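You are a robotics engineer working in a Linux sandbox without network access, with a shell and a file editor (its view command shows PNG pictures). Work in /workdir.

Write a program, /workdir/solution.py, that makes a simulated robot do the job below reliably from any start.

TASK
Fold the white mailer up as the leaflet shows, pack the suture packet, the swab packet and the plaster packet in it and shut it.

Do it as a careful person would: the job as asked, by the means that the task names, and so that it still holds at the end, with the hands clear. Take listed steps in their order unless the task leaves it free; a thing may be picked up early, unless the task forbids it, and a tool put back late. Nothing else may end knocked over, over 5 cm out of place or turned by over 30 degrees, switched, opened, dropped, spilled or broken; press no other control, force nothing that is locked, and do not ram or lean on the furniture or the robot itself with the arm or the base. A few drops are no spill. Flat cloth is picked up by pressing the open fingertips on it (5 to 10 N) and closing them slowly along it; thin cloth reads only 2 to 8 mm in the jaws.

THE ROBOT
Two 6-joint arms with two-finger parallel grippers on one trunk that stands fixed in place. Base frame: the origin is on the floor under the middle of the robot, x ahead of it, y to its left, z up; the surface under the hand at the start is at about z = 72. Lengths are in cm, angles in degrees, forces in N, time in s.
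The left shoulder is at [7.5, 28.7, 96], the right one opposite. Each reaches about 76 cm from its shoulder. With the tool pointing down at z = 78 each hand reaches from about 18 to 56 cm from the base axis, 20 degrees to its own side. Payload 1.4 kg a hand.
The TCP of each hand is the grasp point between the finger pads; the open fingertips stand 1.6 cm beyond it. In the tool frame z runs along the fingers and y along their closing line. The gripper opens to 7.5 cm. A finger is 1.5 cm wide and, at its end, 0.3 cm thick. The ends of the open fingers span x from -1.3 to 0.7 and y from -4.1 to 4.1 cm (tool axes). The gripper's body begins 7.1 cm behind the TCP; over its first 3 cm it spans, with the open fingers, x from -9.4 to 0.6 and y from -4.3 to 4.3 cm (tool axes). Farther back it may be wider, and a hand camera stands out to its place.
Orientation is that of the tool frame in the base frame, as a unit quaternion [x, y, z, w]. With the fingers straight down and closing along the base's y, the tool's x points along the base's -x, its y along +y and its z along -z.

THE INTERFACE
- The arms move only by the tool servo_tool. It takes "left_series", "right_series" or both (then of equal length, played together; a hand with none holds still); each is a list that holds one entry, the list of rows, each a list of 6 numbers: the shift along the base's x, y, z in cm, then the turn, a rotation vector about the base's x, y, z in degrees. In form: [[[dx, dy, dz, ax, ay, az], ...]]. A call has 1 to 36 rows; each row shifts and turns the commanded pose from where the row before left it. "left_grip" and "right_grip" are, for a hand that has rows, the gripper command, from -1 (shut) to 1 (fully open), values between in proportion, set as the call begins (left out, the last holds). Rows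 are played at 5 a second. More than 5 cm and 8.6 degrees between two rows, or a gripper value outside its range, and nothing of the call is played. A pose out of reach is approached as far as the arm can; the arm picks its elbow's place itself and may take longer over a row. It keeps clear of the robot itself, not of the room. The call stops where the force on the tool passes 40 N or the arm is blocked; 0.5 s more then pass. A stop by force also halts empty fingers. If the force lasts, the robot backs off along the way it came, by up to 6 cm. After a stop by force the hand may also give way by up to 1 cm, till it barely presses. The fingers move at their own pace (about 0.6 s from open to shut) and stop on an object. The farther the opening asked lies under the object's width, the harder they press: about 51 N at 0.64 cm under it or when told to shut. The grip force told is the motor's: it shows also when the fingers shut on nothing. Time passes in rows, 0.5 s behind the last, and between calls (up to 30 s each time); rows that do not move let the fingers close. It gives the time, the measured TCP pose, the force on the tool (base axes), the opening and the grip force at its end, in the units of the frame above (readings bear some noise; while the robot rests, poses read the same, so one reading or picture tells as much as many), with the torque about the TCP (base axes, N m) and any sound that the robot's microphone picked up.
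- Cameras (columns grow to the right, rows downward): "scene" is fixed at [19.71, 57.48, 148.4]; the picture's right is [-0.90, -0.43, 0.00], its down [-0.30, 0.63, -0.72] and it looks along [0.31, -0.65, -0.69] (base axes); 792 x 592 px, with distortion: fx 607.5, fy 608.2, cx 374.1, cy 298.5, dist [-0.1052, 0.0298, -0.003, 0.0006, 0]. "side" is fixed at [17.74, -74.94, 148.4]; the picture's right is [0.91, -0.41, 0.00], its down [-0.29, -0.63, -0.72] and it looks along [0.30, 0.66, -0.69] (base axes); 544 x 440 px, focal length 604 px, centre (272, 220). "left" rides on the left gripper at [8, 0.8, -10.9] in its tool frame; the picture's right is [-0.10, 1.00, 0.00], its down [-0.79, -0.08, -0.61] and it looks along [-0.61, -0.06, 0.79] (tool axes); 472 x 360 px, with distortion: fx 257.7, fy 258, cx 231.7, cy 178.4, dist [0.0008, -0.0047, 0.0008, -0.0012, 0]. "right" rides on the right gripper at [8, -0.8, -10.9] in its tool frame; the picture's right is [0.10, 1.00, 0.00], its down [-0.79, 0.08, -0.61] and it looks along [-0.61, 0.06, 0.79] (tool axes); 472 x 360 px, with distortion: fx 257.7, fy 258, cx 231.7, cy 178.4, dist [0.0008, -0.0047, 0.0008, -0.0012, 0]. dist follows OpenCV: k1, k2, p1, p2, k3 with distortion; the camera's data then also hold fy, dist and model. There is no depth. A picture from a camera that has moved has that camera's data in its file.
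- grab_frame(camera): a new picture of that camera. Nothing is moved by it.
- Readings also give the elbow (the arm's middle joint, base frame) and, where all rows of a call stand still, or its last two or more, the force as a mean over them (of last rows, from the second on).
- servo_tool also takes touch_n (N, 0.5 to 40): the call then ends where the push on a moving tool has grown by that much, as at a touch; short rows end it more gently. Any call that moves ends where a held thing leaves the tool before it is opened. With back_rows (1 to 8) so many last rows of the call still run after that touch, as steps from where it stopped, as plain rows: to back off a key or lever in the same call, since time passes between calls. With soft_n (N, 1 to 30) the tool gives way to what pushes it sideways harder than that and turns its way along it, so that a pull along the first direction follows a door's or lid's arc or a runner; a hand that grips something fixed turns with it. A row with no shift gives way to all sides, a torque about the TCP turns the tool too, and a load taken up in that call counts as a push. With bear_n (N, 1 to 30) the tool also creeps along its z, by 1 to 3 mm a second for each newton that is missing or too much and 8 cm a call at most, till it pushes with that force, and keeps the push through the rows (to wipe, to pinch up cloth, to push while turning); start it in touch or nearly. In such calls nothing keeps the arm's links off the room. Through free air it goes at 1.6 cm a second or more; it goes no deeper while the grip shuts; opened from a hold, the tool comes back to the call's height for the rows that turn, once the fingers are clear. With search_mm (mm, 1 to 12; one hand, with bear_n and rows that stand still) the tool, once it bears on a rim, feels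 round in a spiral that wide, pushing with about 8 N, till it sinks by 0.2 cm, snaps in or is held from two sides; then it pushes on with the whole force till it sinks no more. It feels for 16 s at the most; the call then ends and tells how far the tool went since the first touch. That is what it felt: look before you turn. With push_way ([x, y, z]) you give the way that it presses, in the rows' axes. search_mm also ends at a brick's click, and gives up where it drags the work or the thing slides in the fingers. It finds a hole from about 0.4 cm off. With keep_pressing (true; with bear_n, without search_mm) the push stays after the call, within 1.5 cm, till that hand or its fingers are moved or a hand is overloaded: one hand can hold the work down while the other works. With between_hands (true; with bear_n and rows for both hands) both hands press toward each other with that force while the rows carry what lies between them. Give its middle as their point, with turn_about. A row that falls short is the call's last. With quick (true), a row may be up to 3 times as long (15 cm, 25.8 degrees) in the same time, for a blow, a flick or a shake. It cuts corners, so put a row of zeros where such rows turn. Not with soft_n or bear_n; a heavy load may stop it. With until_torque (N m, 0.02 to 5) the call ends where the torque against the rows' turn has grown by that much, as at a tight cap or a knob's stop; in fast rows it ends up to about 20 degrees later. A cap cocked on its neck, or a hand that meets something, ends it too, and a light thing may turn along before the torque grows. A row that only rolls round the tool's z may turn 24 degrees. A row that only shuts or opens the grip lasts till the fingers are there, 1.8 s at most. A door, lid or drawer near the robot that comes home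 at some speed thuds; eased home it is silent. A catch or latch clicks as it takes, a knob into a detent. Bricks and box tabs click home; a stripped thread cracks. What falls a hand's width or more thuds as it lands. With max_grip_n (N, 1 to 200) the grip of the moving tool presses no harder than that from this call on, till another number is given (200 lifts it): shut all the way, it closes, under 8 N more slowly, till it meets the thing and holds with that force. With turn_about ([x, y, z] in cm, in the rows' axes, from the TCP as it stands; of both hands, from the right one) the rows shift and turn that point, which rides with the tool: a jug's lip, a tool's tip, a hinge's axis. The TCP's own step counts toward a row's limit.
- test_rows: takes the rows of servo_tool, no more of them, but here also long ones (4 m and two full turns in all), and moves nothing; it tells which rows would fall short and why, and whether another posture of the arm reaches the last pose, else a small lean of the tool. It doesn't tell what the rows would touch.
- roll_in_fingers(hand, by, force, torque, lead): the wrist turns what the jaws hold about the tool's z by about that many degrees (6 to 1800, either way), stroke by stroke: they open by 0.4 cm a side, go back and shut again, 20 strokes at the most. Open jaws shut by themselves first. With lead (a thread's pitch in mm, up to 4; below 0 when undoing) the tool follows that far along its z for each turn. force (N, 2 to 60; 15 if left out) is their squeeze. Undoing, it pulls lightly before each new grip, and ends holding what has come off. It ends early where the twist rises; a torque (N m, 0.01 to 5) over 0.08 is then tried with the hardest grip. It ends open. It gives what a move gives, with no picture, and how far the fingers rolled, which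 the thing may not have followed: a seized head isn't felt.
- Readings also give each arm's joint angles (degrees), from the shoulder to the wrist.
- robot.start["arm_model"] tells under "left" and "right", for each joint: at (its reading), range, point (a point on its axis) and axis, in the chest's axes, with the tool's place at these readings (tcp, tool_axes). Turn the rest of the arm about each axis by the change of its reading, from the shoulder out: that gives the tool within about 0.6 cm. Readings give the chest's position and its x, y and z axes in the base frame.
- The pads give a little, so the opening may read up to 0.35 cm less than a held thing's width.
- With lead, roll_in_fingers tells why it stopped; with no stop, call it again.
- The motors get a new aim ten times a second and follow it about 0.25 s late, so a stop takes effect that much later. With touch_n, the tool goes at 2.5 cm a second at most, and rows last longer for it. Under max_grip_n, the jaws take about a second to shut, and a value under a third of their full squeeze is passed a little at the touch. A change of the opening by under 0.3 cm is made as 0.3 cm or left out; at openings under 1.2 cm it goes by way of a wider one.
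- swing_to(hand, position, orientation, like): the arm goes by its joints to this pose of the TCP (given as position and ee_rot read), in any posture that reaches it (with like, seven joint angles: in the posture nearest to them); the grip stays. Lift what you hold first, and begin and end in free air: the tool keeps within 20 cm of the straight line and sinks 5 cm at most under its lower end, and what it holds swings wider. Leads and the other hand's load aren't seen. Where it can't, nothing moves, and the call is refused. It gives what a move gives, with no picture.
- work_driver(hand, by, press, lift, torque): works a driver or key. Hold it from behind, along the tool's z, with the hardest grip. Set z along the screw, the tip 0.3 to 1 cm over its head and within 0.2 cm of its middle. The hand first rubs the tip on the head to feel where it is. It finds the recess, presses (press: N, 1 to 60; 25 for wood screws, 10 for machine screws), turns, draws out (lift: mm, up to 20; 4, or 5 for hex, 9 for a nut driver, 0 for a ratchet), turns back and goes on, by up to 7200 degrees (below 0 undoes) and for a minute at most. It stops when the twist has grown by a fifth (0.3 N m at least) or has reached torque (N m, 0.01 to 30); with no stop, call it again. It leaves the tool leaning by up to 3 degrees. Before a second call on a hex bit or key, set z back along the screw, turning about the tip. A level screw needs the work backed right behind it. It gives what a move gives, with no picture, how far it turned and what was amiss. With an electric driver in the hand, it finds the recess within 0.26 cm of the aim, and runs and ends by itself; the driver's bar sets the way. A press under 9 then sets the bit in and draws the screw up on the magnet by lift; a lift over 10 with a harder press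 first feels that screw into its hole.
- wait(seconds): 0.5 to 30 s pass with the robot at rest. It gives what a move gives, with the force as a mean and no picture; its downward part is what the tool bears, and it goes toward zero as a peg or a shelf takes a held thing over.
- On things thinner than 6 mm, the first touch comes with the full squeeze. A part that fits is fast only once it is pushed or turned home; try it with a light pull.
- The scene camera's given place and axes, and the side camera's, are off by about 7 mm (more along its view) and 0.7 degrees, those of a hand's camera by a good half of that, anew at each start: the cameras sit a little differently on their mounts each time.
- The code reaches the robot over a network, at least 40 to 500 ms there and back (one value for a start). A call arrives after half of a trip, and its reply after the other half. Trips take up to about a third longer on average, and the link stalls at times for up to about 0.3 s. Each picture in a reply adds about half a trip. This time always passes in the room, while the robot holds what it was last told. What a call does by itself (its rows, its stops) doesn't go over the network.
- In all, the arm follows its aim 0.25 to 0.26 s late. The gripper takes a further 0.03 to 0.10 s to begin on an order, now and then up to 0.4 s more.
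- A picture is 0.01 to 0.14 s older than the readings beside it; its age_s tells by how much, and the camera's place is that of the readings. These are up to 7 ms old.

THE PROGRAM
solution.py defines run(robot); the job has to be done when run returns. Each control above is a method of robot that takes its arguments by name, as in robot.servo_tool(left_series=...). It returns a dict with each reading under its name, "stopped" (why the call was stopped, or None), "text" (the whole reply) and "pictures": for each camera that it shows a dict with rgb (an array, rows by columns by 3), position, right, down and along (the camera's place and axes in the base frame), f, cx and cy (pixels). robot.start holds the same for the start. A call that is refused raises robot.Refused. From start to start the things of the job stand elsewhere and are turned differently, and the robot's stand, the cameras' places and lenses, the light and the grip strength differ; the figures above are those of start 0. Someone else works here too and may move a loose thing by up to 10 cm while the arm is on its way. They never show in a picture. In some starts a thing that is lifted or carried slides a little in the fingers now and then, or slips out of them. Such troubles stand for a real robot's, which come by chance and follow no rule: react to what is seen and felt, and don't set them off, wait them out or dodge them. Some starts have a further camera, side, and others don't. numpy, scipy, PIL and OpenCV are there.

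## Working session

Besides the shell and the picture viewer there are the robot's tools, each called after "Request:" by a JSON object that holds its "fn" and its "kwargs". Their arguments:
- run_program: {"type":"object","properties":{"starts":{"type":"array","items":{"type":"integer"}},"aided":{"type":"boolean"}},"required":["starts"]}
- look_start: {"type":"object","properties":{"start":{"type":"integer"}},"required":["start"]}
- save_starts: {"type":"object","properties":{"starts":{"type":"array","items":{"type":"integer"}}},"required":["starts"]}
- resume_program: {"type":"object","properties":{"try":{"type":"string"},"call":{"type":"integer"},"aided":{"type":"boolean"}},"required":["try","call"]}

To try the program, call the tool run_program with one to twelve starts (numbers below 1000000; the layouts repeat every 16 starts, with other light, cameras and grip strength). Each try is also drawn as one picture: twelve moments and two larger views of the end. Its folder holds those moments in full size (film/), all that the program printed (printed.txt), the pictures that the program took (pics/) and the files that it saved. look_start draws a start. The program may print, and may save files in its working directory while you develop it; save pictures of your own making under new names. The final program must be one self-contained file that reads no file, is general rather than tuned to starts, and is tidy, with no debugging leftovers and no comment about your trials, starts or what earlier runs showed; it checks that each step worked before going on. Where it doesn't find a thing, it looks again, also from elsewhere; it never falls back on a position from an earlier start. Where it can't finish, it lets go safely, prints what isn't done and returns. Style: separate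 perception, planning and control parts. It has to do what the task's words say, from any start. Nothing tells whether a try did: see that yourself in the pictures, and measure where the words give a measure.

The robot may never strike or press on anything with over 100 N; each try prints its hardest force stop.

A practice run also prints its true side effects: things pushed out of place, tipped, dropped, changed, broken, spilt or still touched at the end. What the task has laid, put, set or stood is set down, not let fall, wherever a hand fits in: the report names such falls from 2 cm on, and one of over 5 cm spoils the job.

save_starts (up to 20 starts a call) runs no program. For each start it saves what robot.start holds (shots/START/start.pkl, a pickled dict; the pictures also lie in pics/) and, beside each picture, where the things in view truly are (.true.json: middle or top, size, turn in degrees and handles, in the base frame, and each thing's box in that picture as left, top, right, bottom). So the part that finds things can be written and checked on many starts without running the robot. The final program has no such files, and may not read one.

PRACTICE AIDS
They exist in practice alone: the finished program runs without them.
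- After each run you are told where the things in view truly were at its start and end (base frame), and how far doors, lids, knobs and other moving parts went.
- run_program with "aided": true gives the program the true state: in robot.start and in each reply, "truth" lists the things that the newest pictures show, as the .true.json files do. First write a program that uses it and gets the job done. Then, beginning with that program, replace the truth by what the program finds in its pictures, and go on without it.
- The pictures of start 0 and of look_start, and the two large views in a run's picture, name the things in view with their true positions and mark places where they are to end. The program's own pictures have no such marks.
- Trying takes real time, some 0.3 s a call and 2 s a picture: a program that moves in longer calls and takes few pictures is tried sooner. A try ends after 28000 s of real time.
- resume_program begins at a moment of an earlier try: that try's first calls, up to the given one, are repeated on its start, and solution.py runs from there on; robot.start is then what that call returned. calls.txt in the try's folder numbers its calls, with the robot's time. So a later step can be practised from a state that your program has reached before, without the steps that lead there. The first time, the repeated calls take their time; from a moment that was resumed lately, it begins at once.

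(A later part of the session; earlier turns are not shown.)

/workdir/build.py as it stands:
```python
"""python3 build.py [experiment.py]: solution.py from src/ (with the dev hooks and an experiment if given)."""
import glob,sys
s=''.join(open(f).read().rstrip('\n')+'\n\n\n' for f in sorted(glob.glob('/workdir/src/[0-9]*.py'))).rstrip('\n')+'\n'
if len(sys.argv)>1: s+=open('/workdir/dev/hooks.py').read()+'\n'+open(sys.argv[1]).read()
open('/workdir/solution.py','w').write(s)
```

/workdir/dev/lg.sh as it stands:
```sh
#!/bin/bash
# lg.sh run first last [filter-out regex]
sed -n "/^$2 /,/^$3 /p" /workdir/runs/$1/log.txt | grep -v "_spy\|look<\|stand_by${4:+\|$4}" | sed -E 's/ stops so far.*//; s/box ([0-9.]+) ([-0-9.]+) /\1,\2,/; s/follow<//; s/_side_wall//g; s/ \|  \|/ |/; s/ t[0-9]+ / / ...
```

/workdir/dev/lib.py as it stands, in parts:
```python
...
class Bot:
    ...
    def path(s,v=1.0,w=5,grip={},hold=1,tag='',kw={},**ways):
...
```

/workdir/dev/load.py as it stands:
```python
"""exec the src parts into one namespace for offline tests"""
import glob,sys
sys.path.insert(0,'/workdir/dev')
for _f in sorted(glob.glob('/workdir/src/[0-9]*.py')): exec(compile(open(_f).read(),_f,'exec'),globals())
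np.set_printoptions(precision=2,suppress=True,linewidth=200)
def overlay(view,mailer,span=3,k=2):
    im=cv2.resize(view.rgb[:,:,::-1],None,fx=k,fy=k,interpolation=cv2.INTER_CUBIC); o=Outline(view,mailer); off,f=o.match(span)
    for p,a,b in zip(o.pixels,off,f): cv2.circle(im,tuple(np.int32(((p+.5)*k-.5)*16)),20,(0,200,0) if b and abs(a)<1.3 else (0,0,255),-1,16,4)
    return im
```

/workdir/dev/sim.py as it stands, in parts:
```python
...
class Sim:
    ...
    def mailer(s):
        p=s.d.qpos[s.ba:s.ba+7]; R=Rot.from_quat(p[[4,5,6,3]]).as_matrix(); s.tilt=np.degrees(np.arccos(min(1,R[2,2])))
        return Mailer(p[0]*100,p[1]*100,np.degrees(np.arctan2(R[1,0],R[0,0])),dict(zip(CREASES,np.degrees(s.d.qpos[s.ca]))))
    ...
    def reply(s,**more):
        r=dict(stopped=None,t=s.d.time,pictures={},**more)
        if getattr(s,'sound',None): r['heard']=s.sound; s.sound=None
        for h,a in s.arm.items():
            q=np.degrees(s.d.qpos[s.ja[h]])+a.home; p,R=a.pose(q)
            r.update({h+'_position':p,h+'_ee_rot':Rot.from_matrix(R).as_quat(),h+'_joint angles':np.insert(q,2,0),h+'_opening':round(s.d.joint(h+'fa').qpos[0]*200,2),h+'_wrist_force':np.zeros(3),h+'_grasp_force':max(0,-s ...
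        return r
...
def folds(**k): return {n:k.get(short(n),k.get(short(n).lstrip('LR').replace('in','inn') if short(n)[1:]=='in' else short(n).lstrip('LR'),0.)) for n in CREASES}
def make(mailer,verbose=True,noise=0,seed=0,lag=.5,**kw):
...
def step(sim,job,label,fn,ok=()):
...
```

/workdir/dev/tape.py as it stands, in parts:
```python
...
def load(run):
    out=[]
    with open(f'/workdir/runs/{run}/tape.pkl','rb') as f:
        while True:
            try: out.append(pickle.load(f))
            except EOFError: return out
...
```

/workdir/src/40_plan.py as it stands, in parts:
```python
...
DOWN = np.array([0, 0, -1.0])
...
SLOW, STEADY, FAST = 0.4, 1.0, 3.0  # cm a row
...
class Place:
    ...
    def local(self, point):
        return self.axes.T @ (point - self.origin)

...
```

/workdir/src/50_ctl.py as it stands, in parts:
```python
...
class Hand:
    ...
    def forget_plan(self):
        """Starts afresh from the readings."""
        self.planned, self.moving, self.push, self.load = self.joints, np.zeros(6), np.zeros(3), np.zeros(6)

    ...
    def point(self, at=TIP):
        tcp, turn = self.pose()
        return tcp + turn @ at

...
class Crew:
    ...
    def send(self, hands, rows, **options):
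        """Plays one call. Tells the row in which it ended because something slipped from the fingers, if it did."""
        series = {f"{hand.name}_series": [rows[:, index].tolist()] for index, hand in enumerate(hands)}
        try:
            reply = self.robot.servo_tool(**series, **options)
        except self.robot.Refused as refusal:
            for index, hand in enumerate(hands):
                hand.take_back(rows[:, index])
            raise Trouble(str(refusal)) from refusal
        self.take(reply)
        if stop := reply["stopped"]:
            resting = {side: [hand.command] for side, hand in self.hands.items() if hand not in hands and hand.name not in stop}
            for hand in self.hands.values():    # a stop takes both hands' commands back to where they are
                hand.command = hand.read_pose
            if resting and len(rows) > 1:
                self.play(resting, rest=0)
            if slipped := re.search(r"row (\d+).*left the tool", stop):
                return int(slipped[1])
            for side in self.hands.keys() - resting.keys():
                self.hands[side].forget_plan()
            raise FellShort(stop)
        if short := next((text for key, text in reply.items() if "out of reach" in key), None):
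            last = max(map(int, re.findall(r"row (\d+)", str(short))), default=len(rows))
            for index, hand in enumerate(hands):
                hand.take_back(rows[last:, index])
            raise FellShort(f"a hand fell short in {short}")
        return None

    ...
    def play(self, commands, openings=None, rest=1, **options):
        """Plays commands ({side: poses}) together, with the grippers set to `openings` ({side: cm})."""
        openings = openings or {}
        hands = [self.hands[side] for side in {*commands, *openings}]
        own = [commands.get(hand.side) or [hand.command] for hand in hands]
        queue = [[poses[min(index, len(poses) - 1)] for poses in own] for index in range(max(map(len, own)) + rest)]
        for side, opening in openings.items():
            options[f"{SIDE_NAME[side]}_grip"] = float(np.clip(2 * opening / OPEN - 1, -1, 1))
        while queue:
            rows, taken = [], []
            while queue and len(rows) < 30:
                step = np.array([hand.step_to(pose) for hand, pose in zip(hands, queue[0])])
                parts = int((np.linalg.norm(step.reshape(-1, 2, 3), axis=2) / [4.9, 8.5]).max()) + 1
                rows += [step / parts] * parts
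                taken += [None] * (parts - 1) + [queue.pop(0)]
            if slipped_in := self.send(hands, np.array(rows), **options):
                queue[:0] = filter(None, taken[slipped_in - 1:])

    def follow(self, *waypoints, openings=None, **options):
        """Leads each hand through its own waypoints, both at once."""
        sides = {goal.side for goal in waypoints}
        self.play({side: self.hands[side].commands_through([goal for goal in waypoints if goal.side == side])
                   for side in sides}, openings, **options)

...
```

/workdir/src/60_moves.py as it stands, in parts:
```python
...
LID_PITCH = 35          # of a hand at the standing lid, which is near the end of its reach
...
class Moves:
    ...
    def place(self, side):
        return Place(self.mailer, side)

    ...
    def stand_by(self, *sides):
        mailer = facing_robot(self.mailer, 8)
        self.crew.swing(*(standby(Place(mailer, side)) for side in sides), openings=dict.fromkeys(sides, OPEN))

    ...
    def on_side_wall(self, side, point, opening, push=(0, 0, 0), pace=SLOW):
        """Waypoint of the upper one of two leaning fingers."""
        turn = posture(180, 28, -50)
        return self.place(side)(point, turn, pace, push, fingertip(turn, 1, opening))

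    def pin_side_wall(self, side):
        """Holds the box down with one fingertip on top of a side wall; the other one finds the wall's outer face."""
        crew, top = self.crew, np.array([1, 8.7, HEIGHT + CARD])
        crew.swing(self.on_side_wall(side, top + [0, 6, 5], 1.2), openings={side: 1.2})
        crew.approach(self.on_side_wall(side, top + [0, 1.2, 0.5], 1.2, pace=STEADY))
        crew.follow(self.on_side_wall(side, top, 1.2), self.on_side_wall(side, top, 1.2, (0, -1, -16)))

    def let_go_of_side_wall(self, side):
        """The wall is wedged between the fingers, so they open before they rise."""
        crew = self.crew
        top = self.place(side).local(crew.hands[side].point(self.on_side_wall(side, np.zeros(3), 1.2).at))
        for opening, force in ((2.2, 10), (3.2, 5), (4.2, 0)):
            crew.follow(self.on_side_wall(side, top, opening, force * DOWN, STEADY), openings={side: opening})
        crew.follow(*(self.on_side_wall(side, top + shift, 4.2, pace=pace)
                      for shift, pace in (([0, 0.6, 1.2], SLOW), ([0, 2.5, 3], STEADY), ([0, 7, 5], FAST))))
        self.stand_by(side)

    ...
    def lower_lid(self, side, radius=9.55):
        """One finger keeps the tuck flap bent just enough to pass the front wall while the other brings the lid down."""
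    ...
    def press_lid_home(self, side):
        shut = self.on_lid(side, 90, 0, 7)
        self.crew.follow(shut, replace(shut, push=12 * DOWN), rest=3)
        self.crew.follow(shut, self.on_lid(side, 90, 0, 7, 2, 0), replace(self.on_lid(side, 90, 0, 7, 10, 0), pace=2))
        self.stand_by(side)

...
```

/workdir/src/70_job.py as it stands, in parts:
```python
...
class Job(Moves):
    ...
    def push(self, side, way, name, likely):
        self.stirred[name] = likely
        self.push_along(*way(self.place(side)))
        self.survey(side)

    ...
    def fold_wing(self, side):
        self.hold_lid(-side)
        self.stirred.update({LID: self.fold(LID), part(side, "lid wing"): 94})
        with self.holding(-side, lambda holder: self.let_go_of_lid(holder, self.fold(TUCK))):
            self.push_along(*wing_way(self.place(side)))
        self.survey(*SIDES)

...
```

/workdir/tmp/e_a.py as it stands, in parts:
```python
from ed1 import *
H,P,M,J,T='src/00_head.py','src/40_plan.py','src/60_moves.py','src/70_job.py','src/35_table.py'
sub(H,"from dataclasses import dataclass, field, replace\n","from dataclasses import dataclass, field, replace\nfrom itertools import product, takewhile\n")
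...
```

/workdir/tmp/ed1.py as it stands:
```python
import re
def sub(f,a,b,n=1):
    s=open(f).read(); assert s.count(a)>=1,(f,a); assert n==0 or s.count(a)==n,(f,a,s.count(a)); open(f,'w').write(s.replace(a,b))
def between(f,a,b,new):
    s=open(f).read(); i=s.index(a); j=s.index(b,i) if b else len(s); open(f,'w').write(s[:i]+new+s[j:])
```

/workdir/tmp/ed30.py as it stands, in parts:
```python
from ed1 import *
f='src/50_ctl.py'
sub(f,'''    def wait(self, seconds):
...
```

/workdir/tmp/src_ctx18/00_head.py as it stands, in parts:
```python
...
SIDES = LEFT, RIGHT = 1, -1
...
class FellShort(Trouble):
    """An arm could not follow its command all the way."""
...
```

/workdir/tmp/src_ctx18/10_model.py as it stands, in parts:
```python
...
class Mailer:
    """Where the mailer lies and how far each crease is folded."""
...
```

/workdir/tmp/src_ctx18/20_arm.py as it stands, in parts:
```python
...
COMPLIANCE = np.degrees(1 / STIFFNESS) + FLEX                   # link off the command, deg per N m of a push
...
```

```bash
cd /workdir/tmp; cat > w6.py <<'E'
import sys; sys.path.insert(0,'/workdir/dev')
from sim import *
import load
def new(self, side, seq):
    crew = self.crew
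    top = self.place(side).local(crew.hands[side].point(self.on_side_wall(side, np.zeros(3), 1.2).at))
    for opening, force, shift in seq:
        crew.follow(self.on_side_wall(side, top+shift, opening, force * DOWN, STEADY), openings={side: opening})
    crew.follow(*(self.on_side_wall(side, top + shift, 4.2, pace=pace) for shift, pace in (([0, 0.6, 1.2], SLOW), ([0, 2.5, 3], STEADY), ([0, 7, 5], FAST))))
z=np.zeros(3)
V={'old':((2.2,10,z),(3.2,5,z),(4.2,0,z)),'a':((1.2,3,z),(2.2,0,z),(3.2,0,z),(4.2,0,z)),'b':((1.2,2,z),(2.7,0,[0,0,.3]),(4.2,0,[0,0,.5])),'c':((1.2,0,z),(4.2,0,[0,0,.5]))}
for mu in (.5,.8):
 for name,seq in V.items():
  out=[]
  for dy,dz in ((0,0),(-.4,0),(-.7,0),(.3,0),(-.4,.3),(-.4,-.3)):
    sim,job=make(Mailer(42.5,0,0,folds(front=90,back=90,fe=90,be=90,Lout=90,Ltop=90,Lin=90,Rout=90,Rtop=90,Rin=90)),verbose=False,mu=mu); sim.check=False
    load.COMPLIANCE[:]=np.degrees(1/load.STIFFNESS)+load.FLEX
    job.crew.hands[RIGHT].arm.errors[13:15]=dy,dz
    job.survey=job.locate; job.stand_by(*SIDES); job.pin_side_wall(RIGHT); f0=len(sim.film); m0=sim.mailer(); t0=sim.tilt
    new(job,RIGHT,seq); m=sim.mailer()
    T=[np.degrees(np.arccos(min(1,Rot.from_quat(q[sim.ba:sim.ba+7][[4,5,6,3]]).as_matrix()[2,2]))) for _,q in sim.film[f0:]]
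    out.append(f'T{t0:.0f}>{max(T):.0f} dy{m.y-m0.y:.1f} a{m.yaw-m0.yaw:.0f}')
  print(mu,name,' | '.join(out),flush=True)
E
time python3 w6.py
```

```text
0.5 old T0>0 dy-0.0 a0 | T0>39 dy-2.2 a6 | T0>39 dy-2.2 a6 | T0>0 dy0.0 a0 | T0>45 dy-2.1 a6 | T0>0 dy-0.0 a0
0.5 a T0>0 dy-0.0 a0 | T0>0 dy-0.0 a0 | T0>0 dy-0.0 a0 | T0>0 dy0.0 a0 | T0>0 dy-0.0 a0 | T0>0 dy-0.0 a0
0.5 b T0>0 dy0.0 a0 | T0>0 dy0.0 a0 | T0>0 dy0.0 a0 | T0>0 dy0.0 a0 | T0>0 dy0.0 a-0 | T0>0 dy0.0 a0
0.5 c T0>0 dy0.0 a0 | T0>0 dy-0.0 a0 | T0>0 dy0.0 a0 | T0>0 dy0.0 a0 | T0>0 dy0.1 a-0 | T0>0 dy0.0 a0
0.8 old T0>0 dy0.1 a-0 | T0>0 dy0.0 a0 | T0>0 dy0.1 a0 | T0>0 dy0.1 a-0 | T0>0 dy-0.0 a0 | T0>0 dy0.1 a-0
0.8 a T0>0 dy-0.0 a0 | T0>0 dy-0.0 a0 | T0>0 dy-0.0 a0 | T0>0 dy0.0 a0 | T0>0 dy0.0 a0 | T0>0 dy-0.0 a0
0.8 b T0>0 dy0.0 a0 | T0>0 dy0.0 a0 | T0>0 dy0.0 a0 | T0>0 dy0.0 a0 | T0>0 dy0.0 a0 | T0>0 dy0.0 a0
0.8 c T0>0 dy0.0 a0 | T0>0 dy0.0 a0 | T0>0 dy0.0 a0 | T0>0 dy0.0 a0 | T0>0 dy0.0 a0 | T0>0 dy-0.0 a0
real	0m22.858s
user	0m22.971s
sys	0m0.083s
```

```bash
cd /workdir; cat > tmp/ed2.py <<'E'
from ed1 import *
f='src/60_moves.py'
sub(f,'"""The wall is wedged between the fingers, so they open before they rise."""','"""The wall is wedged between the fingers, so they stop pressing before they open, and open before they rise."""')
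sub(f,"""        for opening, force in ((2.2, 10), (3.2, 5), (4.2, 0)):
            crew.follow(self.on_side_wall(side, top, opening, force * DOWN, STEADY), openings={side: opening})
""","""        for opening, height, force in ((1.2, 0, 2), (2.7, 0.3, 0), (4.2, 0.5, 0)):
            crew.follow(self.on_side_wall(side, top + [0, 0, height], opening, force * DOWN, STEADY), openings={side: opening})
""")
E
PYTHONPATH=tmp python3 tmp/ed2.py; grep -n "TROUBLE" runs/055_start{79,68,70,78,64}/log.txt | cut -c1-200; n=$(grep -n "TROUBLE" runs/055_start79/log.txt | tail -1 | cut -d: -f1); sed -n "$((n-22)),$((n+1))p" runs/055_start79/log.txt | grep -v "look<" | sed 's/stops so far.*//' | cut -c1-210
```

```text
runs/055_start79/log.txt:602:533 TROUBLE stopped in row 3 (right hand): the force on the tool passed its limit at 40 N (the readings are from after the stop); the commanded pose is now the measured on
runs/055_start68/log.txt:126:110 TROUBLE stopped in row 15 (right hand): the arm was blocked (hand on something outside); the commanded pose is now the measured one
runs/055_start68/log.txt:148:129 TROUBLE stopped in row 4 (right hand): the arm was blocked (hand on something outside); the commanded pose is now the measured one
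runs/055_start68/log.txt:463:395 TROUBLE the walls don't come square
runs/055_start68/log.txt:590:500 TROUBLE the walls don't come square
runs/055_start68/log.txt:717:605 TROUBLE the walls don't come square
runs/055_start68/log.txt:844:710 TROUBLE the walls don't come square
runs/055_start68/log.txt:971:815 TROUBLE the walls don't come square
runs/055_start70/log.txt:112:98 TROUBLE stopped in row 5 (right hand): the force on the tool passed its limit at 40 N (the readings are from after the stop); the commanded pose is now the measured one
runs/055_start78/log.txt:151:133 TROUBLE stopped in row 3 (left hand): the arm was blocked; the commanded pose is now the measured one
runs/055_start64/log.txt:80:70 TROUBLE the swab packet is not in the fingers
runs/055_start64/log.txt:393:339 TROUBLE the walls don't come square
513 SEEN 2v 0.7s 0.87/679 d -0.08 0.03 -0.7  
514 t1351 swing<pin_side_wall box 42.5 -0.8 -0 |  | r [ 1.  15.2 11.1] F[ 0  0 -2] op1.2
515 t1353 follow<approach box 42.5 -0.8 -0 |  | r [0.5 9.9 6.9] F[ 2 -2 -2] op1.2
516 t1356 follow<pin_side_wall box 42.6 -0.3 -0 | Rtop=95 Rin=85 | r [1.2 9.  6.6] F[  5  -4 -20] op1.1 g56
517 t1359 swing<lower_lid box 42.6 -0.3 -0 |  | l [ 1.9  9.3 20.8] F[ 6 -3  2] op5.8
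518 t1361 follow<approach box 42.6 -0.3 -0 |  | l [-1.  -2.2 20.3] F[ 4 -5  2] op5.8
519 t1365 follow<lower_lid box 42.6 -0.3 -0 | lid=21 tuck=102 | l [-2.2 -1.6 13.8] F[ 0  1 -4] op5.8
520 t1367 follow<lower_lid box 42.6 -0.3 -0 | lid=30 tuck=110 | l [-2.7 -1.5 12.1] F[-5  4 -4] op5.4
521 t1368 follow<lower_lid box 42.6 -0.3 -0 | tuck=115 | l [-2.8 -1.5 11.6] F[-4  3 -4] op5.0
522 t1370 follow<lower_lid box 42.6 -0.3 -0 | lid=34 tuck=123 | l [-2.6 -1.6 10.8] F[-3  3 -5] op4.8 g2
523 t1372 follow<lower_lid box 42.6 0.1 1 | lid=44 tuck=129 Rtop=93 | l [-2.7 -1.8  9.6] F[ 1  0 -2] op4.2 g2 stopped:stopped in row 4 (left hand): the held thing left the tool; the commanded pose is now the me
524 t1374 follow<lower_lid box 42.6 0.1 1 |  | r [-2.  11.2  1.5] F[ 1 -2 -2] op1.2 stopped:stopped in row 3 (right hand): the force on the tool passed its limit at 40 N (the readings are from after the stop); 
525 t1376 follow<back_off box 42.8 0.1 1 | lid=32 tuck=105 | l [-0.9 -2.4 10.2] F[ 0 -1  0] op6.8 g1 
526 t1377 follow<back_off box 42.3 0.2 1 | lid=22 tuck=75 | l [-1.1 -1.5 13.9] F[1 0 3] op6.7 
527 t1378 follow<back_off box 42.3 0.2 1 |  | l [-1.2 -1.4 13.9] F[1 0 2] op6.7 
528 t1382 swing<stand_by box 43.3 1.7 -6 | lid=18 | l [-2.7 20.5 21.1] F[-4  0 -1] op7.5 
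529 t1384 follow<let_go_of_side_wall box 43.3 1.7 -6 |  | r [-1.4 13.1  2. ] F[  3  -3 -18] op2.1 
530 t1385 follow<let_go_of_side_wall box 43.3 1.7 -6 |  | r [-1.5 12.6  2.7] F[  6  -3 -15] op3.1 
531 t1386 follow<let_go_of_side_wall box 43.3 1.7 -6 |  | r [-1.6 12.2  3.5] F[ 6 -1 -9] op4.2 
532 t1389 follow<let_go_of_side_wall box 43.3 1.7 -6 |  | r [ 0.1 20.5  6.2] F[1 0 2] op4.2 
533 t1393 swing<stand_by box 43.3 1.7 -6 |  | r [ 1.5 25.5 21.1] F[0 1 2] op7.5 
533 TROUBLE stopped in row 3 (right hand): the force on the tool passed its limit at 40 N (the readings are from after the stop); the commanded pose is now the measured one
534 t1394 swing<stand_by box 43.3 1.7 -6 |  | r [ 1.5 25.5 21. ] F[3 1 0] op7.5 
```

```bash
cd /workdir; cat > tmp/ed2.py <<'E'
from ed1 import *
f='src/50_ctl.py'
between(f,'        if stop := reply["stopped"]:\n','        if short := next(','''        if stop := reply["stopped"]:
            slipped = re.search(r"row (\\d+).*left the tool", stop)
            pressing = {side: [hand.command] for side, hand in self.hands.items()
                        if hand not in hands and hand.name not in stop and hand.push.any()}
            for side, hand in self.hands.items():    # a stop takes both hands' commands back to where they are
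                hand.command = hand.read_pose
                if side not in pressing and not slipped:
                    hand.forget_plan()
            self.play(pressing, rest=0)
            if not slipped:
                raise FellShort(stop)
            return int(slipped[1])
''')
sub(f,"for index in range(max(map(len, own)) + rest)]","for index in range(max(map(len, own), default=0) + rest)]")
E
cat tmp/ed1.py; PYTHONPATH=tmp python3 tmp/ed2.py; sed -n '/def send/,/def take/p' src/50_ctl.py; W=150 dev/lg.sh 055_start68 96 135 | grep -v MARK; echo; W=150 dev/lg.sh 055_start70 88 104;  echo; W=150 dev/lg.sh 055_start78 126 140
```

```text
import re
def sub(f,a,b,n=1):
    s=open(f).read(); assert s.count(a)>=1,(f,a); assert n==0 or s.count(a)==n,(f,a,s.count(a)); open(f,'w').write(s.replace(a,b))
def between(f,a,b,new):
    s=open(f).read(); i=s.index(a); j=s.index(b,i) if b else len(s); open(f,'w').write(s[:i]+new+s[j:])
    def send(self, hands, rows, **options):
        """Plays one call. Tells the row in which it ended because something slipped from the fingers, if it did."""
        series = {f"{hand.name}_series": [rows[:, index].tolist()] for index, hand in enumerate(hands)}
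        try:
            reply = self.robot.servo_tool(**series, **options)
        except self.robot.Refused as refusal:
            for index, hand in enumerate(hands):
                hand.take_back(rows[:, index])
            raise Trouble(str(refusal)) from refusal
        self.take(reply)
        if stop := reply["stopped"]:
            slipped = re.search(r"row (\d+).*left the tool", stop)
            pressing = {side: [hand.command] for side, hand in self.hands.items()
                        if hand not in hands and hand.name not in stop and hand.push.any()}
            for side, hand in self.hands.items():    # a stop takes both hands' commands back to where they are
                hand.command = hand.read_pose
                if side not in pressing and not slipped:
                    hand.forget_plan()
            self.play(pressing, rest=0)
            if not slipped:
                raise FellShort(stop)
            return int(slipped[1])
        if short := next((text for key, text in reply.items() if "out of reach" in key), None):
            last = max(map(int, re.findall(r"row (\d+)", str(short))), default=len(rows))
            for index, hand in enumerate(hands):
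                hand.take_back(rows[last:, index])
            raise FellShort(f"a hand fell short in {short}")
        return None

    def take(self, reply):
96 pinch_fold 42.7,-14.4,-174 | r [-4.8 -5.4 0.6] F[-1 -1 -2] op4.3
97 pinch_fold 42.6,-14.4,-174 | r [-5. -5.4 0.7] F[0 1 0] op6.3
98 pinch_fold 42.5,-14.4,-174 | r [-4.6 -5.4 0.5] F[-4 0 -2] op7.5
99 pinch_fold 42.5,-14.4,-174 | r [-3.6 -5.5 9. ] F[0 -1 1] op7.5
103 SEEN 2v 0.6s 0.91/551 d -0.01 0.03 0.0 
104 swing<make_room_for 42.5,-14.4,-174 | l [7.6 -48.4 24. ] F[0 0 2] op7.5
105 swing<pinch_fold 42.5,-14.4,-174 | r [-8.8 -5.6 8.3] F[-6 2 0] op7.5
106 approach 42.5,-14.4,-174 | r [-4.6 -5.6 1.8] F[0 0 -1] op7.5
107 pinch_fold 42.5,-14.4,-174 | r [-4.1 -5.3 0. ] F[2 1 -26] op7.5
108 pinch_fold 42.5,-14.4,-174 | front=9 | r [-4.1 -5.3 0. ] F[4 1 -22] op7.2 g10
109 pinch_fold 42.1,-14.4,-175 | front=58 | r [-5.9 -5.1 1.2] F[-1 1 -4] op5.8 g7 STOP 15 arm was blocked (hand on something outside); the commanded p
110 pinch_fold 42.1,-14.4,-175 | l [8. -48.3 24.2] F[0 -1 1] op7.5
110 TROUBLE stopped in row 15 arm was blocked (hand on something outside); the commanded pose is now the measured one
111 back_off 42.1,-14.4,-175 | front=28 | r [-7.6 -5.5 3.6] F[0 1 -2] op7.5
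112 back_off 41.5,-14.3,-175 | r [-4.2 -4.5 4.6] F[2 0 2] op7.5
113 back_off 41.5,-14.3,-175 | r [-4.5 -4.3 13.8] F[0 2 3] op7.5
117 SEEN 2v 0.6s 0.89/695 d -0.02 0.03 0.0 
118 swing<make_room_for 41.5,-14.3,-175 | l [7.6 -48.1 24.1] F[1 0 0] op7.5
119 swing<pinch_fold 41.5,-14.3,-175 | r [-7.1 5.6 7.8] F[-5 3 0] op7.5
120 approach 41.5,-14.3,-175 | r [-3.9 5.7 1.7] F[0 -1 -2] op7.5
121 pinch_fold 41.4,-14.3,-175 | r [-3.6 5.5 0.1] F[-2 0 -27] op7.5
122 pinch_fold 41.3,-14.3,-175 | front=32 | r [-3.6 5.5 0. ] F[3 -3 -22] op7.1 g9
123 pinch_fold 41.3,-14.3,-175 | front=45 | r [-3.8 5.4 0.2] F[3 -2 -21] op6.6 g8
124 pinch_fold 41.3,-14.3,-175 | front=57 | r [-3.7 5.2 0.1] F[2 -2 -20] op6.0 g9
125 pinch_fold 41.3,-14.3,-175 | front=72 | r [-3.8 5.2 0.2] F[1 0 -18] op5.3 g3
126 pinch_fold 41.1,-14.3,-175 | front=85 | r [-4.2 5.2 0.3] F[2 0 -15] op4.5
127 pinch_fold 41.0,-14.4,-175 | front=102 | r [-4.4 5.3 0.4] F[2 -1 -17] op3.3
128 pinch_fold 41.0,-14.4,-175 | front=118 | r [-5.2 5.3 1.3] F[0 0 -3] op2.4 STOP 4 arm was blocked (hand on something outside); the commanded pose i
129 pinch_fold 41.0,-14.4,-175 | l [7. -48.2 24.3] F[0 0 1] op7.5
129 TROUBLE stopped in row 4 arm was blocked (hand on something outside); the commanded pose is now the measured one
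130 back_off 41.0,-14.4,-175 | front=91 | r [-6.1 5.8 2.7] F[0 2 -1] op4.9
131 back_off 36.6,-15.6,-174 | front=66 | r [-6.8 5.1 3.9] F[2 0 4] op4.9
132 back_off 36.6,-15.7,-174 | front=63 | r [-6.7 5.2 13.9] F[0 1 3] op4.9

88 pinch_fold 46.6,-14.2,-61 | r [-4.8 5.6 0.5] F[1 -3 -2] op7.5
89 pinch_fold 46.6,-14.3,-61 | r [-4.2 5.9 9.2] F[0 0 1] op7.5
93 SEEN 2v 0.4s 0.99/529 d -0.02 0.07 0.2 
93 MARK laying the mailer straight
94 swing<make_room_for 46.6,-14.3,-61 | l [-49.5 8.7 24.2] F[-2 -3 -1] op7.5
95 swing<pinch_fold 46.6,-14.3,-61 | r [-8.1 5.5 8.3] F[0 -5 -1] op7.5
96 approach 46.6,-14.3,-61 | r [-4.4 5.2 1.8] F[0 1 -2] op7.5
97 pinch_fold 46.6,-14.3,-61 | r [-4.2 5.8 0.4] F[1 1 -27] op7.5
98 pinch_fold 46.7,-14.3,-60 | r [-4.6 5.7 0.5] F[2 1 -4] op6.5 g3 STOP 5 force on the tool passed its limit at 40 N (the readings are from after the 
98 TROUBLE stopped in row 5 force on the tool passed its limit at 40 N (the readings are from after the stop); the commanded pose is now the measured 
99 back_off 46.7,-14.4,-60 | r [-8.2 5.5 0.4] F[0 -1 -1] op7.5
100 back_off 46.7,-14.4,-60 | r [-8.1 5.9 4. ] F[1 -1 2] op7.5
101 back_off 46.7,-14.4,-60 | r [-8.1 5.8 13.8] F[1 -1 2] op7.5

126 pinch_fold 34.9,2.3,122 | front=70 | l [-3.3 5.4 -0.1] F[1 -2 -21] op3.6 g3
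127 pinch_fold 34.9,2.3,122 | front=87 | l [-3. 5.4 -0.1] F[3 -3 -20] op2.8
128 pinch_fold 34.9,2.3,122 | front=102 | l [-3. 5.3 -0.1] F[3 -2 -18] op2.0
129 pinch_fold 34.8,2.5,122 | front=114 | l [-3.6 5.3 -0.1] F[3 -2 -12] op1.1 g3
130 pinch_fold 34.4,3.5,121 | front=122 | l [-5.2 5.2 0.6] F[0 0 -2] op0.2 g52 STOP 4 held thing left the tool; the commanded pose is now the measured
131 pinch_fold 34.6,3.3,121 | r [-28.7 -22.8 23.9] F[-2 2 1] op7.5
132 pinch_fold 34.4,3.6,120 | l [-5.2 5.2 0.6] F[-1 2 -5] op0.3 g7 STOP 3 arm was blocked; the commanded pose is now the measured one
133 pinch_fold 34.4,3.5,120 | r [-29.4 -22.2 23.9] F[-1 1 1] op7.5
133 TROUBLE stopped in row 3 arm was blocked; the commanded pose is now the measured one
134 back_off 34.3,3.6,120 | front=99 | l [-5.9 5.6 1.1] F[1 0 -1] op2.8
135 back_off 32.8,7.4,119 T5 | front=89 | l [-6.1 5.5 3.2] F[3 0 3] op2.8
136 back_off 33.7,6.1,120 | front=69 | l [-4.8 5.7 13.9] F[1 -1 2] op2.8
```

```bash
cd /workdir; python3 build.py dev/e8.py; cd tmp; python3 r3.py 3 w; python3 h2.py 35 c
```

```text
3 t1907 x42 drag1 pin1,5.5,90,20 slide1>0 slide1>0 p13 p13 p13 FAIL shutting the lid {('lock_side_wall', 'fb2', 'fb2'): 1.3, ('lock_side_wall', 'fb2', 'fb3'): 1.3, ('lock_side_wall', 'fb2', 'fa2'): 1.4} box 9 ()
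42 0 0 let_go_of_lid1/l:j2=8 bend_tuck_flap1/l:j3=2 {}
44.5 0 0 let_go_of_lid-1/r:j2=11 let_go_of_lid1/l:j2=11 bend_tuck_flap1/l:j3=2 {}
44.7 -4 9 hold_lid-1/r:j2=5,j3=2 push_along/r:j2=4,j3=2 stand_by1/r:j2=5,j3=2 let_go_of_lid-1/r:j2=5,j3=2 {}
44.7 4 -9 push_along/l:j2=4,j3=2 stand_by-1/l:j2=5,j3=2 hold_lid1/l:j2=5,j3=2 let_go_of_lid1/l:j2=5,j3=2 bend_tuck_flap1/l:j2=5,j3=2 {}
41 4 9 hold_lid-1/r:j2=7,j3=4 let_go_of_lid-1/r:j2=2,j3=2 let_go_of_lid1/l:j2=2 bend_tuck_flap1/l:j3=2 {}
41 -4 -9 hold_lid1/l:j2=7,j3=4 let_go_of_lid1/l:j2=2,j3=2 bend_tuck_flap1/l:j3=2 {}
```

```bash
cd /workdir/tmp; cat > w8.py <<'E'
import sys; sys.path.insert(0,'/workdir/dev')
from sim import *
import load
for pitch in (15,35):
  for k,noise in ((0,0),(1,.2)):
    load.LID_PITCH=pitch; print('== pitch',pitch,k)
    sim,job=make(Mailer(43,0,0,folds(front=90,back=90,fe=90,be=90,Lout=90,Ltop=90,Lin=90,Rout=90,Rtop=90,Rin=90)),verbose=False,noise=noise,seed=k,mu=.8)
    load.COMPLIANCE[:]=np.degrees(1/load.STIFFNESS)+load.FLEX
    job.survey=job.locate; job.stand_by(*SIDES)
    step(sim,job,'wingL',lambda:job.fold_wing(LEFT)); step(sim,job,'wingR',lambda:job.fold_wing(RIGHT)); step(sim,job,'tuck',job.fold_tuck_flap)
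    def low():
        job.pin_side_wall(RIGHT); job.lower_lid(LEFT); job.let_go_of_side_wall(RIGHT); job.press_lid_home(LEFT)
    step(sim,job,'low',low)
E
time python3 w8.py
```

```text
== pitch 15 0
wingL [2-17] t51 box 43.1 -0.0 -1 Lwing=96(0..173) | r>tuck:20@8 l>Lwing:7@8
wingR [18-33] t98 box 43.2 -0.1 0 Rwing=96(0..173) | l>tuck:20@24 r>Rwing:5@24
tuck [34-54] t148 box 43.3 -0.0 0 back=91(84..91) lid=18(-14..41) tuck=57(-0..111) | r>Rtop:22@48 r>Rout:15@50 l>tuck:19@42 r>Rin:2@48
low [55-77] t192 box 42.5 0.1 1 front=86(84..90) lid=90(18..92) tuck=90(57..121) | r>Rtop:18@68 r>Rout:14@70 l>tuck:5@67 l>lid:14@75 r>Rin:2@69 r>Rwing:2@68 l>front:4@69
== pitch 15 1
wingL [2-17] t52 box 42.8 -0.1 0 Lwing=95(-0..173) | r>tuck:22@5 l>Lwing:4@9
wingR [18-33] t98 box 43.1 -0.2 1 Rwing=96(-0..174) | l>tuck:18@24 r>Rwing:4@25
tuck [34-54] t149 box 43.3 0.0 1 back=91(84..91) lid=20(-12..43) tuck=56(-0..109) | r>Rtop:22@49 l>tuck:18@42 r>Rout:14@50 r>Rin:2@48 G:motor-beam=2.3@44
low [55-77] t193 box 42.9 0.4 1 lid=90(20..92) tuck=89(56..122) | r>Rtop:17@65 l>tuck:5@67 l>lid:18@75 l>front:2@68
== pitch 35 0
wingL [2-17] t50 box 43.1 0.0 -1 Lwing=96(0..173) | r>tuck:18@8 l>Lwing:4@8
wingR [18-33] t96 box 43.2 0.0 -0 Rwing=95(-0..173) | l>tuck:19@24 r>Rwing:4@24
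tuck [34-54] t146 box 43.4 0.1 -1 back=91(84..91) lid=16(-16..37) tuck=57(-0..111) | r>Rtop:18@49 r>Rout:15@50 l>tuck:19@42 r>Rin:2@49
low [55-77] t190 box 43.0 0.3 -1 lid=90(16..92) tuck=90(57..124) | r>Rtop:20@69 r>Rout:14@70 l>tuck:5@66 l>lid:15@75 r>Rin:1@69 r>Rwing:3@70
== pitch 35 1
wingL [2-17] t51 box 42.5 -0.1 1 Lwing=95(-0..172) | r>tuck:21@8 l>Lwing:4@8
wingR [18-33] t97 box 42.7 -0.1 1 Rwing=96(-0..174) | l>tuck:18@25 r>Rwing:4@24
tuck [34-54] t146 box 43.0 0.1 1 back=91(84..91) lid=19(-13..43) tuck=55(-0..107) | r>Rtop:18@49 l>tuck:21@44 r>Rout:15@50 r>Rin:2@42
low [55-77] t190 box 43.1 0.1 1 lid=91(19..94) tuck=89(55..122) | r>Rtop:17@66 l>tuck:5@66 l>lid:19@75 l>front:1@68
real	0m40.298s
user	0m40.411s
sys	0m0.072s
```

```bash
cd /workdir; cp -r src tmp/src_ctx19
python3 build.py dev/e8.py
```

```text
(no output)
```

Request:
{"fn": "run_program", "kwargs": {"starts": [81,82,83,84,85,86,87,88,89,90,92,94], "aided": true}}

```text
start 81: the program ran to its end; ended at 1448 s after 506 calls; force stops 0; side effects: none; picture: runs/056_start81/film.png
truly, at the start (base frame, cm): white mailer middle [38.6, -18.8, 72.1], turned -83.0 degrees; suture packet middle [59.6, 19.8, 72.8], turned -78.0 degrees; white mailer inside top [39.0, -18.8, 72.3], turned -83.0 degrees; swab packet middle [58.6, 2.9, 72.8], turned 59.0 degrees; plaster packet middle [53.3, -44.8, 72.8], turned -49.0 degrees; suture hank middle [33.8, 45.1, 75.7], turned -90.0 degrees; suture hank middle [33.8, 42.1, 75.7], turned -90.0 degrees; suture hank middle [33.8, 48.1, 75.7], turned -90.0 degrees; suture hank middle [33.8, 39.1, 75.7], turned -90.0 degrees; suture hank middle [33.8, 51.1, 75.7], turned -90.0 degrees; suture hank middle [33.8, 36.1, 75.7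], turned -90.0 degrees; hank block middle [33.8, 43.5, 73.4], turned -90.0 degrees; domed lid middle [48.3, 45.0, 75.5], turned -90.0 degrees; white mailer right wall top middle [40.5, -34.7, 72.1], turned to 0.0 degrees (shut 90.0, open 0.0); white mailer right inner wall middle [40.9, -38.1, 72.1], turned to 0.0 degrees (shut 90.0, open 0.0); white mailer right outer wall middle [40.1, -31.2, 72.1], turned to -0.0 degrees (shut 90.0, open 0.0)
truly, at the end (base frame, cm): white mailer middle [42.6, 0.8, 72.1], turned -89.0 degrees; suture packet middle [44.4, 1.6, 73.1], turned -91.0 degrees; swab packet middle [44.1, 1.4, 74.7], turned 90.0 degrees; plaster packet middle [44.0, 0.5, 76.3], turned 90.0 degrees; hank block middle [33.8, 43.5, 73.4], turned -90.0 degrees; domed lid middle [48.3, 45.0, 75.5], turned -90.0 degrees; white mailer left wall top middle [42.4, 9.8, 78.5], turned to 81.1 degrees (shut 90.0, open 0.0); white mailer left front ear middle [39.4, 9.8, 75.2], turned to 89.5 degrees (shut 90.0, open 0.0); white mailer right wall top middle [42.7, -8.2, 78.4], turned to 93.6 degrees (shut 90.0, open 0.0); white mailer left outer wall middle [42.4, 10.2, 75.3], turned to 89.6 degrees (shut 90.0, open 0.0); white mailer right front ear middle [39.6, -8.2, 75.2], turned to 89.5 degrees (shut 90.0, open 0.0); white mailer left inner wall middle [42.4, 9.5, 75.5], turned to 98.2 degrees (shut 90.0, open 0.0); white mailer left lid wing middle [42.5, 8.9, 75.9], turned to 93.6 degrees (shut 90.0, open 0.0); white mailer right outer wall middle [42.7, -8.5, 75.3], turned to 89.6 degrees (shut 90.0, open 0.0); white mailer right inner wall middle [42.7, -7.8, 75.3], turned to 85.7 degrees (shut 90.0, open 0.0); white mailer right lid wing middle [42.8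, -7.2, 75.9], turned to 93.6 degrees (shut 90.0, open 0.0)
truly, parts that move: white mailer right wall top turns from 90 (shut) to 0 (open) degrees: 0 at the start, -5.6 to 98 on the way, 93.6 at the end; white mailer right inner wall turns from 90 (shut) to 0 (open) degrees: 0 at the start, 0 to 99.7 on the way, 85.7 at the end; white mailer right outer wall turns from 90 (shut) to 0 (open) degrees: -0 at the start, -3.4 to 90.4 on the way, 89.6 at the end; white mailer right front ear turns from 90 (shut) to 0 (open) degrees: -0 at the start, -1.8 to 149.1 on the way, 89.5 at the end; white mailer left inner wall turns from 90 (shut) to 0 (open) degrees: 0 at the start, 0 to 107.2 on the way, 98.2 at the end; white mailer left wall top turns from 90 (shut) to 0 (open) degrees: 0 at the start, -5.5 to 98.2 on the way, 81.1 at the end; white mailer left outer wall turns from 90 (shut) to 0 (open) degrees: -0 at the start, -1.7 to 90.4 on the way, 89.6 at the end; white mailer left back ear turns from 90 (shut) to 0 (open) degrees: 0 at the start, -10.3 to 139.1 on the way, 89.5 at the end
DONE

start 82: the program ran to its end; ended at 1191 s after 506 calls; force stops 1, the hardest at 40 N; side effects: none; picture: runs/056_start82/film.png
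truly, at the start (base frame, cm): white mailer middle [34.4, 11.7, 72.1], turned -78.0 degrees; suture packet middle [40.5, 43.8, 72.8], turned 6.0 degrees; white mailer inside top [34.8, 11.7, 72.3], turned -78.0 degrees; swab packet middle [51.6, 38.7, 72.8], turned -119.0 degrees; plaster packet middle [37.2, -29.3, 72.8], turned -15.0 degrees; white mailer right front ear middle [28.6, -1.2, 72.1], turned to -0.0 degrees (shut 90.0, open 0.0); white mailer left inner wall middle [30.3, 30.6, 72.1], turned to 0.0 degrees (shut 90.0, open 0.0); white mailer left wall top middle [31.1, 27.3, 72.1], turned to 0.0 degrees (shut 90.0, open 0.0); white mailer left back ear middle [40.2, 24.5, 72.1], turned to 0.0 degrees (shut 90.0, open 0.0); white mailer left outer wall middle [31.8, 23.9, 72.1], turned to -0.0 degrees (shut 90.0, open 0.0); white mailer front wall middle [26.1, 9.9, 72.1], turned to -0.0 degrees (shut 90.0, open 0.0); white mailer right outer wall middle [37.0, -0.6, 72.1], turned to -0.0 degrees (shut 90.0, open 0.0); white mailer right wall top middle [37.8, -4.0, 72.1], turned to 0.0 degrees (shut 90.0, open 0.0); white mailer right inner wall middle [38.5, -7.3, 72.1], turned to 0.0 degrees (shut 90.0, open 0.0); white mailer left lid wing middle [48.8, 25.5, 72.1], turned to 0.0 degrees (shut 90.0, open 0.0); white mailer left front ear middle [23.8, 21.0, 72.1], turned to -0.0 degrees (shut 90.0, open 0.0)
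truly, at the end (base frame, cm): white mailer middle [41.0, 1.0, 72.1], turned -87.0 degrees; suture packet middle [43.1, 1.2, 73.1], turned -89.0 degrees; white mailer inside top [41.4, 1.1, 72.3], turned -87.0 degrees; swab packet middle [42.6, 1.9, 74.7], turned 92.0 degrees; plaster packet middle [42.1, 0.5, 76.3], turned 92.0 degrees; white mailer left wall top middle [40.6, 10.1, 78.5], turned to 80.4 degrees (shut 90.0, open 0.0); suture hank middle [33.8, 57.1, 75.7], turned -90.0 degrees; white mailer left front ear middle [37.5, 9.9, 75.2], turned to 89.5 degrees (shut 90.0, open 0.0); white mailer right wall top middle [41.4, -8.0, 78.4], turned to 92.9 degrees (shut 90.0, open 0.0); white mailer left outer wall middle [40.6, 10.4, 75.3], turned to 89.6 degrees (shut 90.0, open 0.0); white mailer left inner wall middle [40.6, 9.7, 75.5], turned to 98.9 degrees (shut 90.0, open 0.0); white mailer left lid wing middle [40.7, 9.2, 75.9], turned to 92.1 degrees (shut 90.0, open 0.0); white mailer right front ear middle [38.3, -8.1, 75.2], turned to 89.5 degrees (shut 90.0, open 0.0); suture hank middle [33.8, 60.1, 75.7], turned -90.0 degrees; white mailer left back ear middle [43.5, 10.2, 75.1], turned to 89.5 degrees (shut 90.0, open 0.0); white mailer right outer wall middle [41.4, -8.3, 75.3], turned to 89.6 degrees (shut 90.0, open 0.0)
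truly, parts that move: white mailer right front ear turns from 90 (shut) to 0 (open) degrees: -0 at the start, -5.7 to 150.7 on the way, 89.5 at the end; white mailer left inner wall turns from 90 (shut) to 0 (open) degrees: 0 at the start, 0 to 104.5 on the way, 98.9 at the end; white mailer left wall top turns from 90 (shut) to 0 (open) degrees: 0 at the start, -5.3 to 98.3 on the way, 80.4 at the end; white mailer left back ear turns from 90 (shut) to 0 (open) degrees: 0 at the start, -12.9 to 139.7 on the way, 89.5 at the end; white mailer left outer wall turns from 90 (shut) to 0 (open) degrees: -0 at the start, -1.6 to 90.4 on the way, 89.6 at the end; white mailer front wall turns from 90 (shut) to 0 (open) degrees: -0 at the start, -0 to 137.7 on the way, 89.2 at the end; white mailer right outer wall turns from 90 (shut) to 0 (open) degrees: -0 at the start, -3.9 to 90.4 on the way, 89.6 at the end; white mailer right wall top turns from 90 (shut) to 0 (open) degrees: 0 at the start, -5.4 to 98.1 on the way, 92.9 at the end
locking a side wall: stopped in row 2 (right hand): the force on the tool passed its limit at 40 N (the readings are from after the stop); the commanded pose is now the measured one
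DONE

start 83: the program ran to its end; ended at 1274 s after 565 calls; force stops 0; side effects: none; picture: runs/056_start83/film.png
truly, at the start (base frame, cm): white mailer middle [35.3, 5.6, 72.1], turned -92.0 degrees; suture packet middle [37.5, 37.2, 72.8], turned 17.0 degrees; white mailer inside top [35.7, 5.6, 72.3], turned -92.0 degrees; swab packet middle [58.9, 28.5, 72.8], turned -123.0 degrees; plaster packet middle [42.7, -40.2, 72.8], turned -45.0 degrees; white mailer right outer wall middle [34.9, -6.9, 72.1], turned to -0.0 degrees (shut 90.0, open 0.0); white mailer right wall top middle [34.8, -10.4, 72.1], turned to 0.0 degrees (shut 90.0, open 0.0); white mailer right front ear middle [26.6, -5.5, 72.1], turned to -0.0 degrees (shut 90.0, open 0.0); white mailer right inner wall middle [34.7, -13.8, 72.1], turned to 0.0 degrees (shut 90.0, open 0.0); white mailer right back ear middle [43.4, -6.0, 72.1], turned to 0.0 degrees (shut 90.0, open 0.0); white mailer front wall middle [26.8, 5.9, 72.1], turned to -0.0 degrees (shut 90.0, open 0.0); suture hank middle [33.8, 49.1, 75.7], turned -90.0 degrees; suture hank middle [33.8, 52.1, 75.7], turned -90.0 degrees; white mailer back wall middle [43.9, 5.4, 72.1], turned to -0.0 degrees (shut 90.0, open 0.0); suture hank middle [33.8, 46.1, 75.7], turned -90.0 degrees; suture hank middle [33.8, 55.1, 75.7], turned -90.0 degrees
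truly, at the end (base frame, cm): white mailer middle [41.3, 0.2, 72.1], turned -95.0 degrees; suture packet middle [43.6, 0.3, 73.1], turned -95.0 degrees; white mailer inside top [41.7, 0.2, 72.3], turned -95.0 degrees; swab packet middle [43.4, 0.8, 74.7], turned 87.0 degrees; plaster packet middle [42.9, -0.6, 76.3], turned 84.0 degrees; suture hank middle [33.8, 46.1, 75.7], turned -90.0 degrees; suture hank middle [33.8, 49.1, 75.7], turned -90.0 degrees; suture hank middle [33.8, 52.1, 75.7], turned -90.0 degrees; suture hank middle [33.8, 55.1, 75.7], turned -90.0 degrees; hank block middle [33.8, 53.5, 73.4], turned -90.0 degrees; white mailer right wall top middle [40.4, -8.8, 78.4], turned to 92.9 degrees (shut 90.0, open 0.0); white mailer left wall top middle [42.1, 9.2, 78.4], turned to 93.3 degrees (shut 90.0, open 0.0); white mailer left front ear middle [39.1, 9.5, 75.2], turned to 89.5 degrees (shut 90.0, open 0.0); white mailer right front ear middle [37.4, -8.5, 75.2], turned to 89.5 degrees (shut 90.0, open 0.0); white mailer right outer wall middle [40.4, -9.1, 75.3], turned to 89.6 degrees (shut 90.0, open 0.0); white mailer left outer wall middle [42.1, 9.5, 75.3], turned to 89.6 degrees (shut 90.0, open 0.0)
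truly, parts that move: white mailer right outer wall turns from 90 (shut) to 0 (open) degrees: -0 at the start, -2.9 to 90.4 on the way, 89.6 at the end; white mailer right wall top turns from 90 (shut) to 0 (open) degrees: 0 at the start, -5.4 to 98 on the way, 92.9 at the end; white mailer right front ear turns from 90 (shut) to 0 (open) degrees: -0 at the start, -6.6 to 147.5 on the way, 89.5 at the end; white mailer right inner wall turns from 90 (shut) to 0 (open) degrees: 0 at the start, 0 to 110.4 on the way, 86.5 at the end; white mailer right back ear turns from 90 (shut) to 0 (open) degrees: 0 at the start, -12.2 to 145.3 on the way, 89.5 at the end; white mailer front wall turns from 90 (shut) to 0 (open) degrees: -0 at the start, -0 to 138.1 on the way, 89.2 at the end; white mailer back wall turns from 90 (shut) to 0 (open) degrees: -0 at the start, -0.1 to 143 on the way, 91.2 at the end; white mailer left inner wall turns from 90 (shut) to 0 (open) degrees: 0 at the start, 0 to 147.2 on the way, 86.1 at the end
DONE

start 84: the program ran to its end; ended at 1442 s after 618 calls; force stops 0; side effects: none; picture: runs/056_start84/film.png
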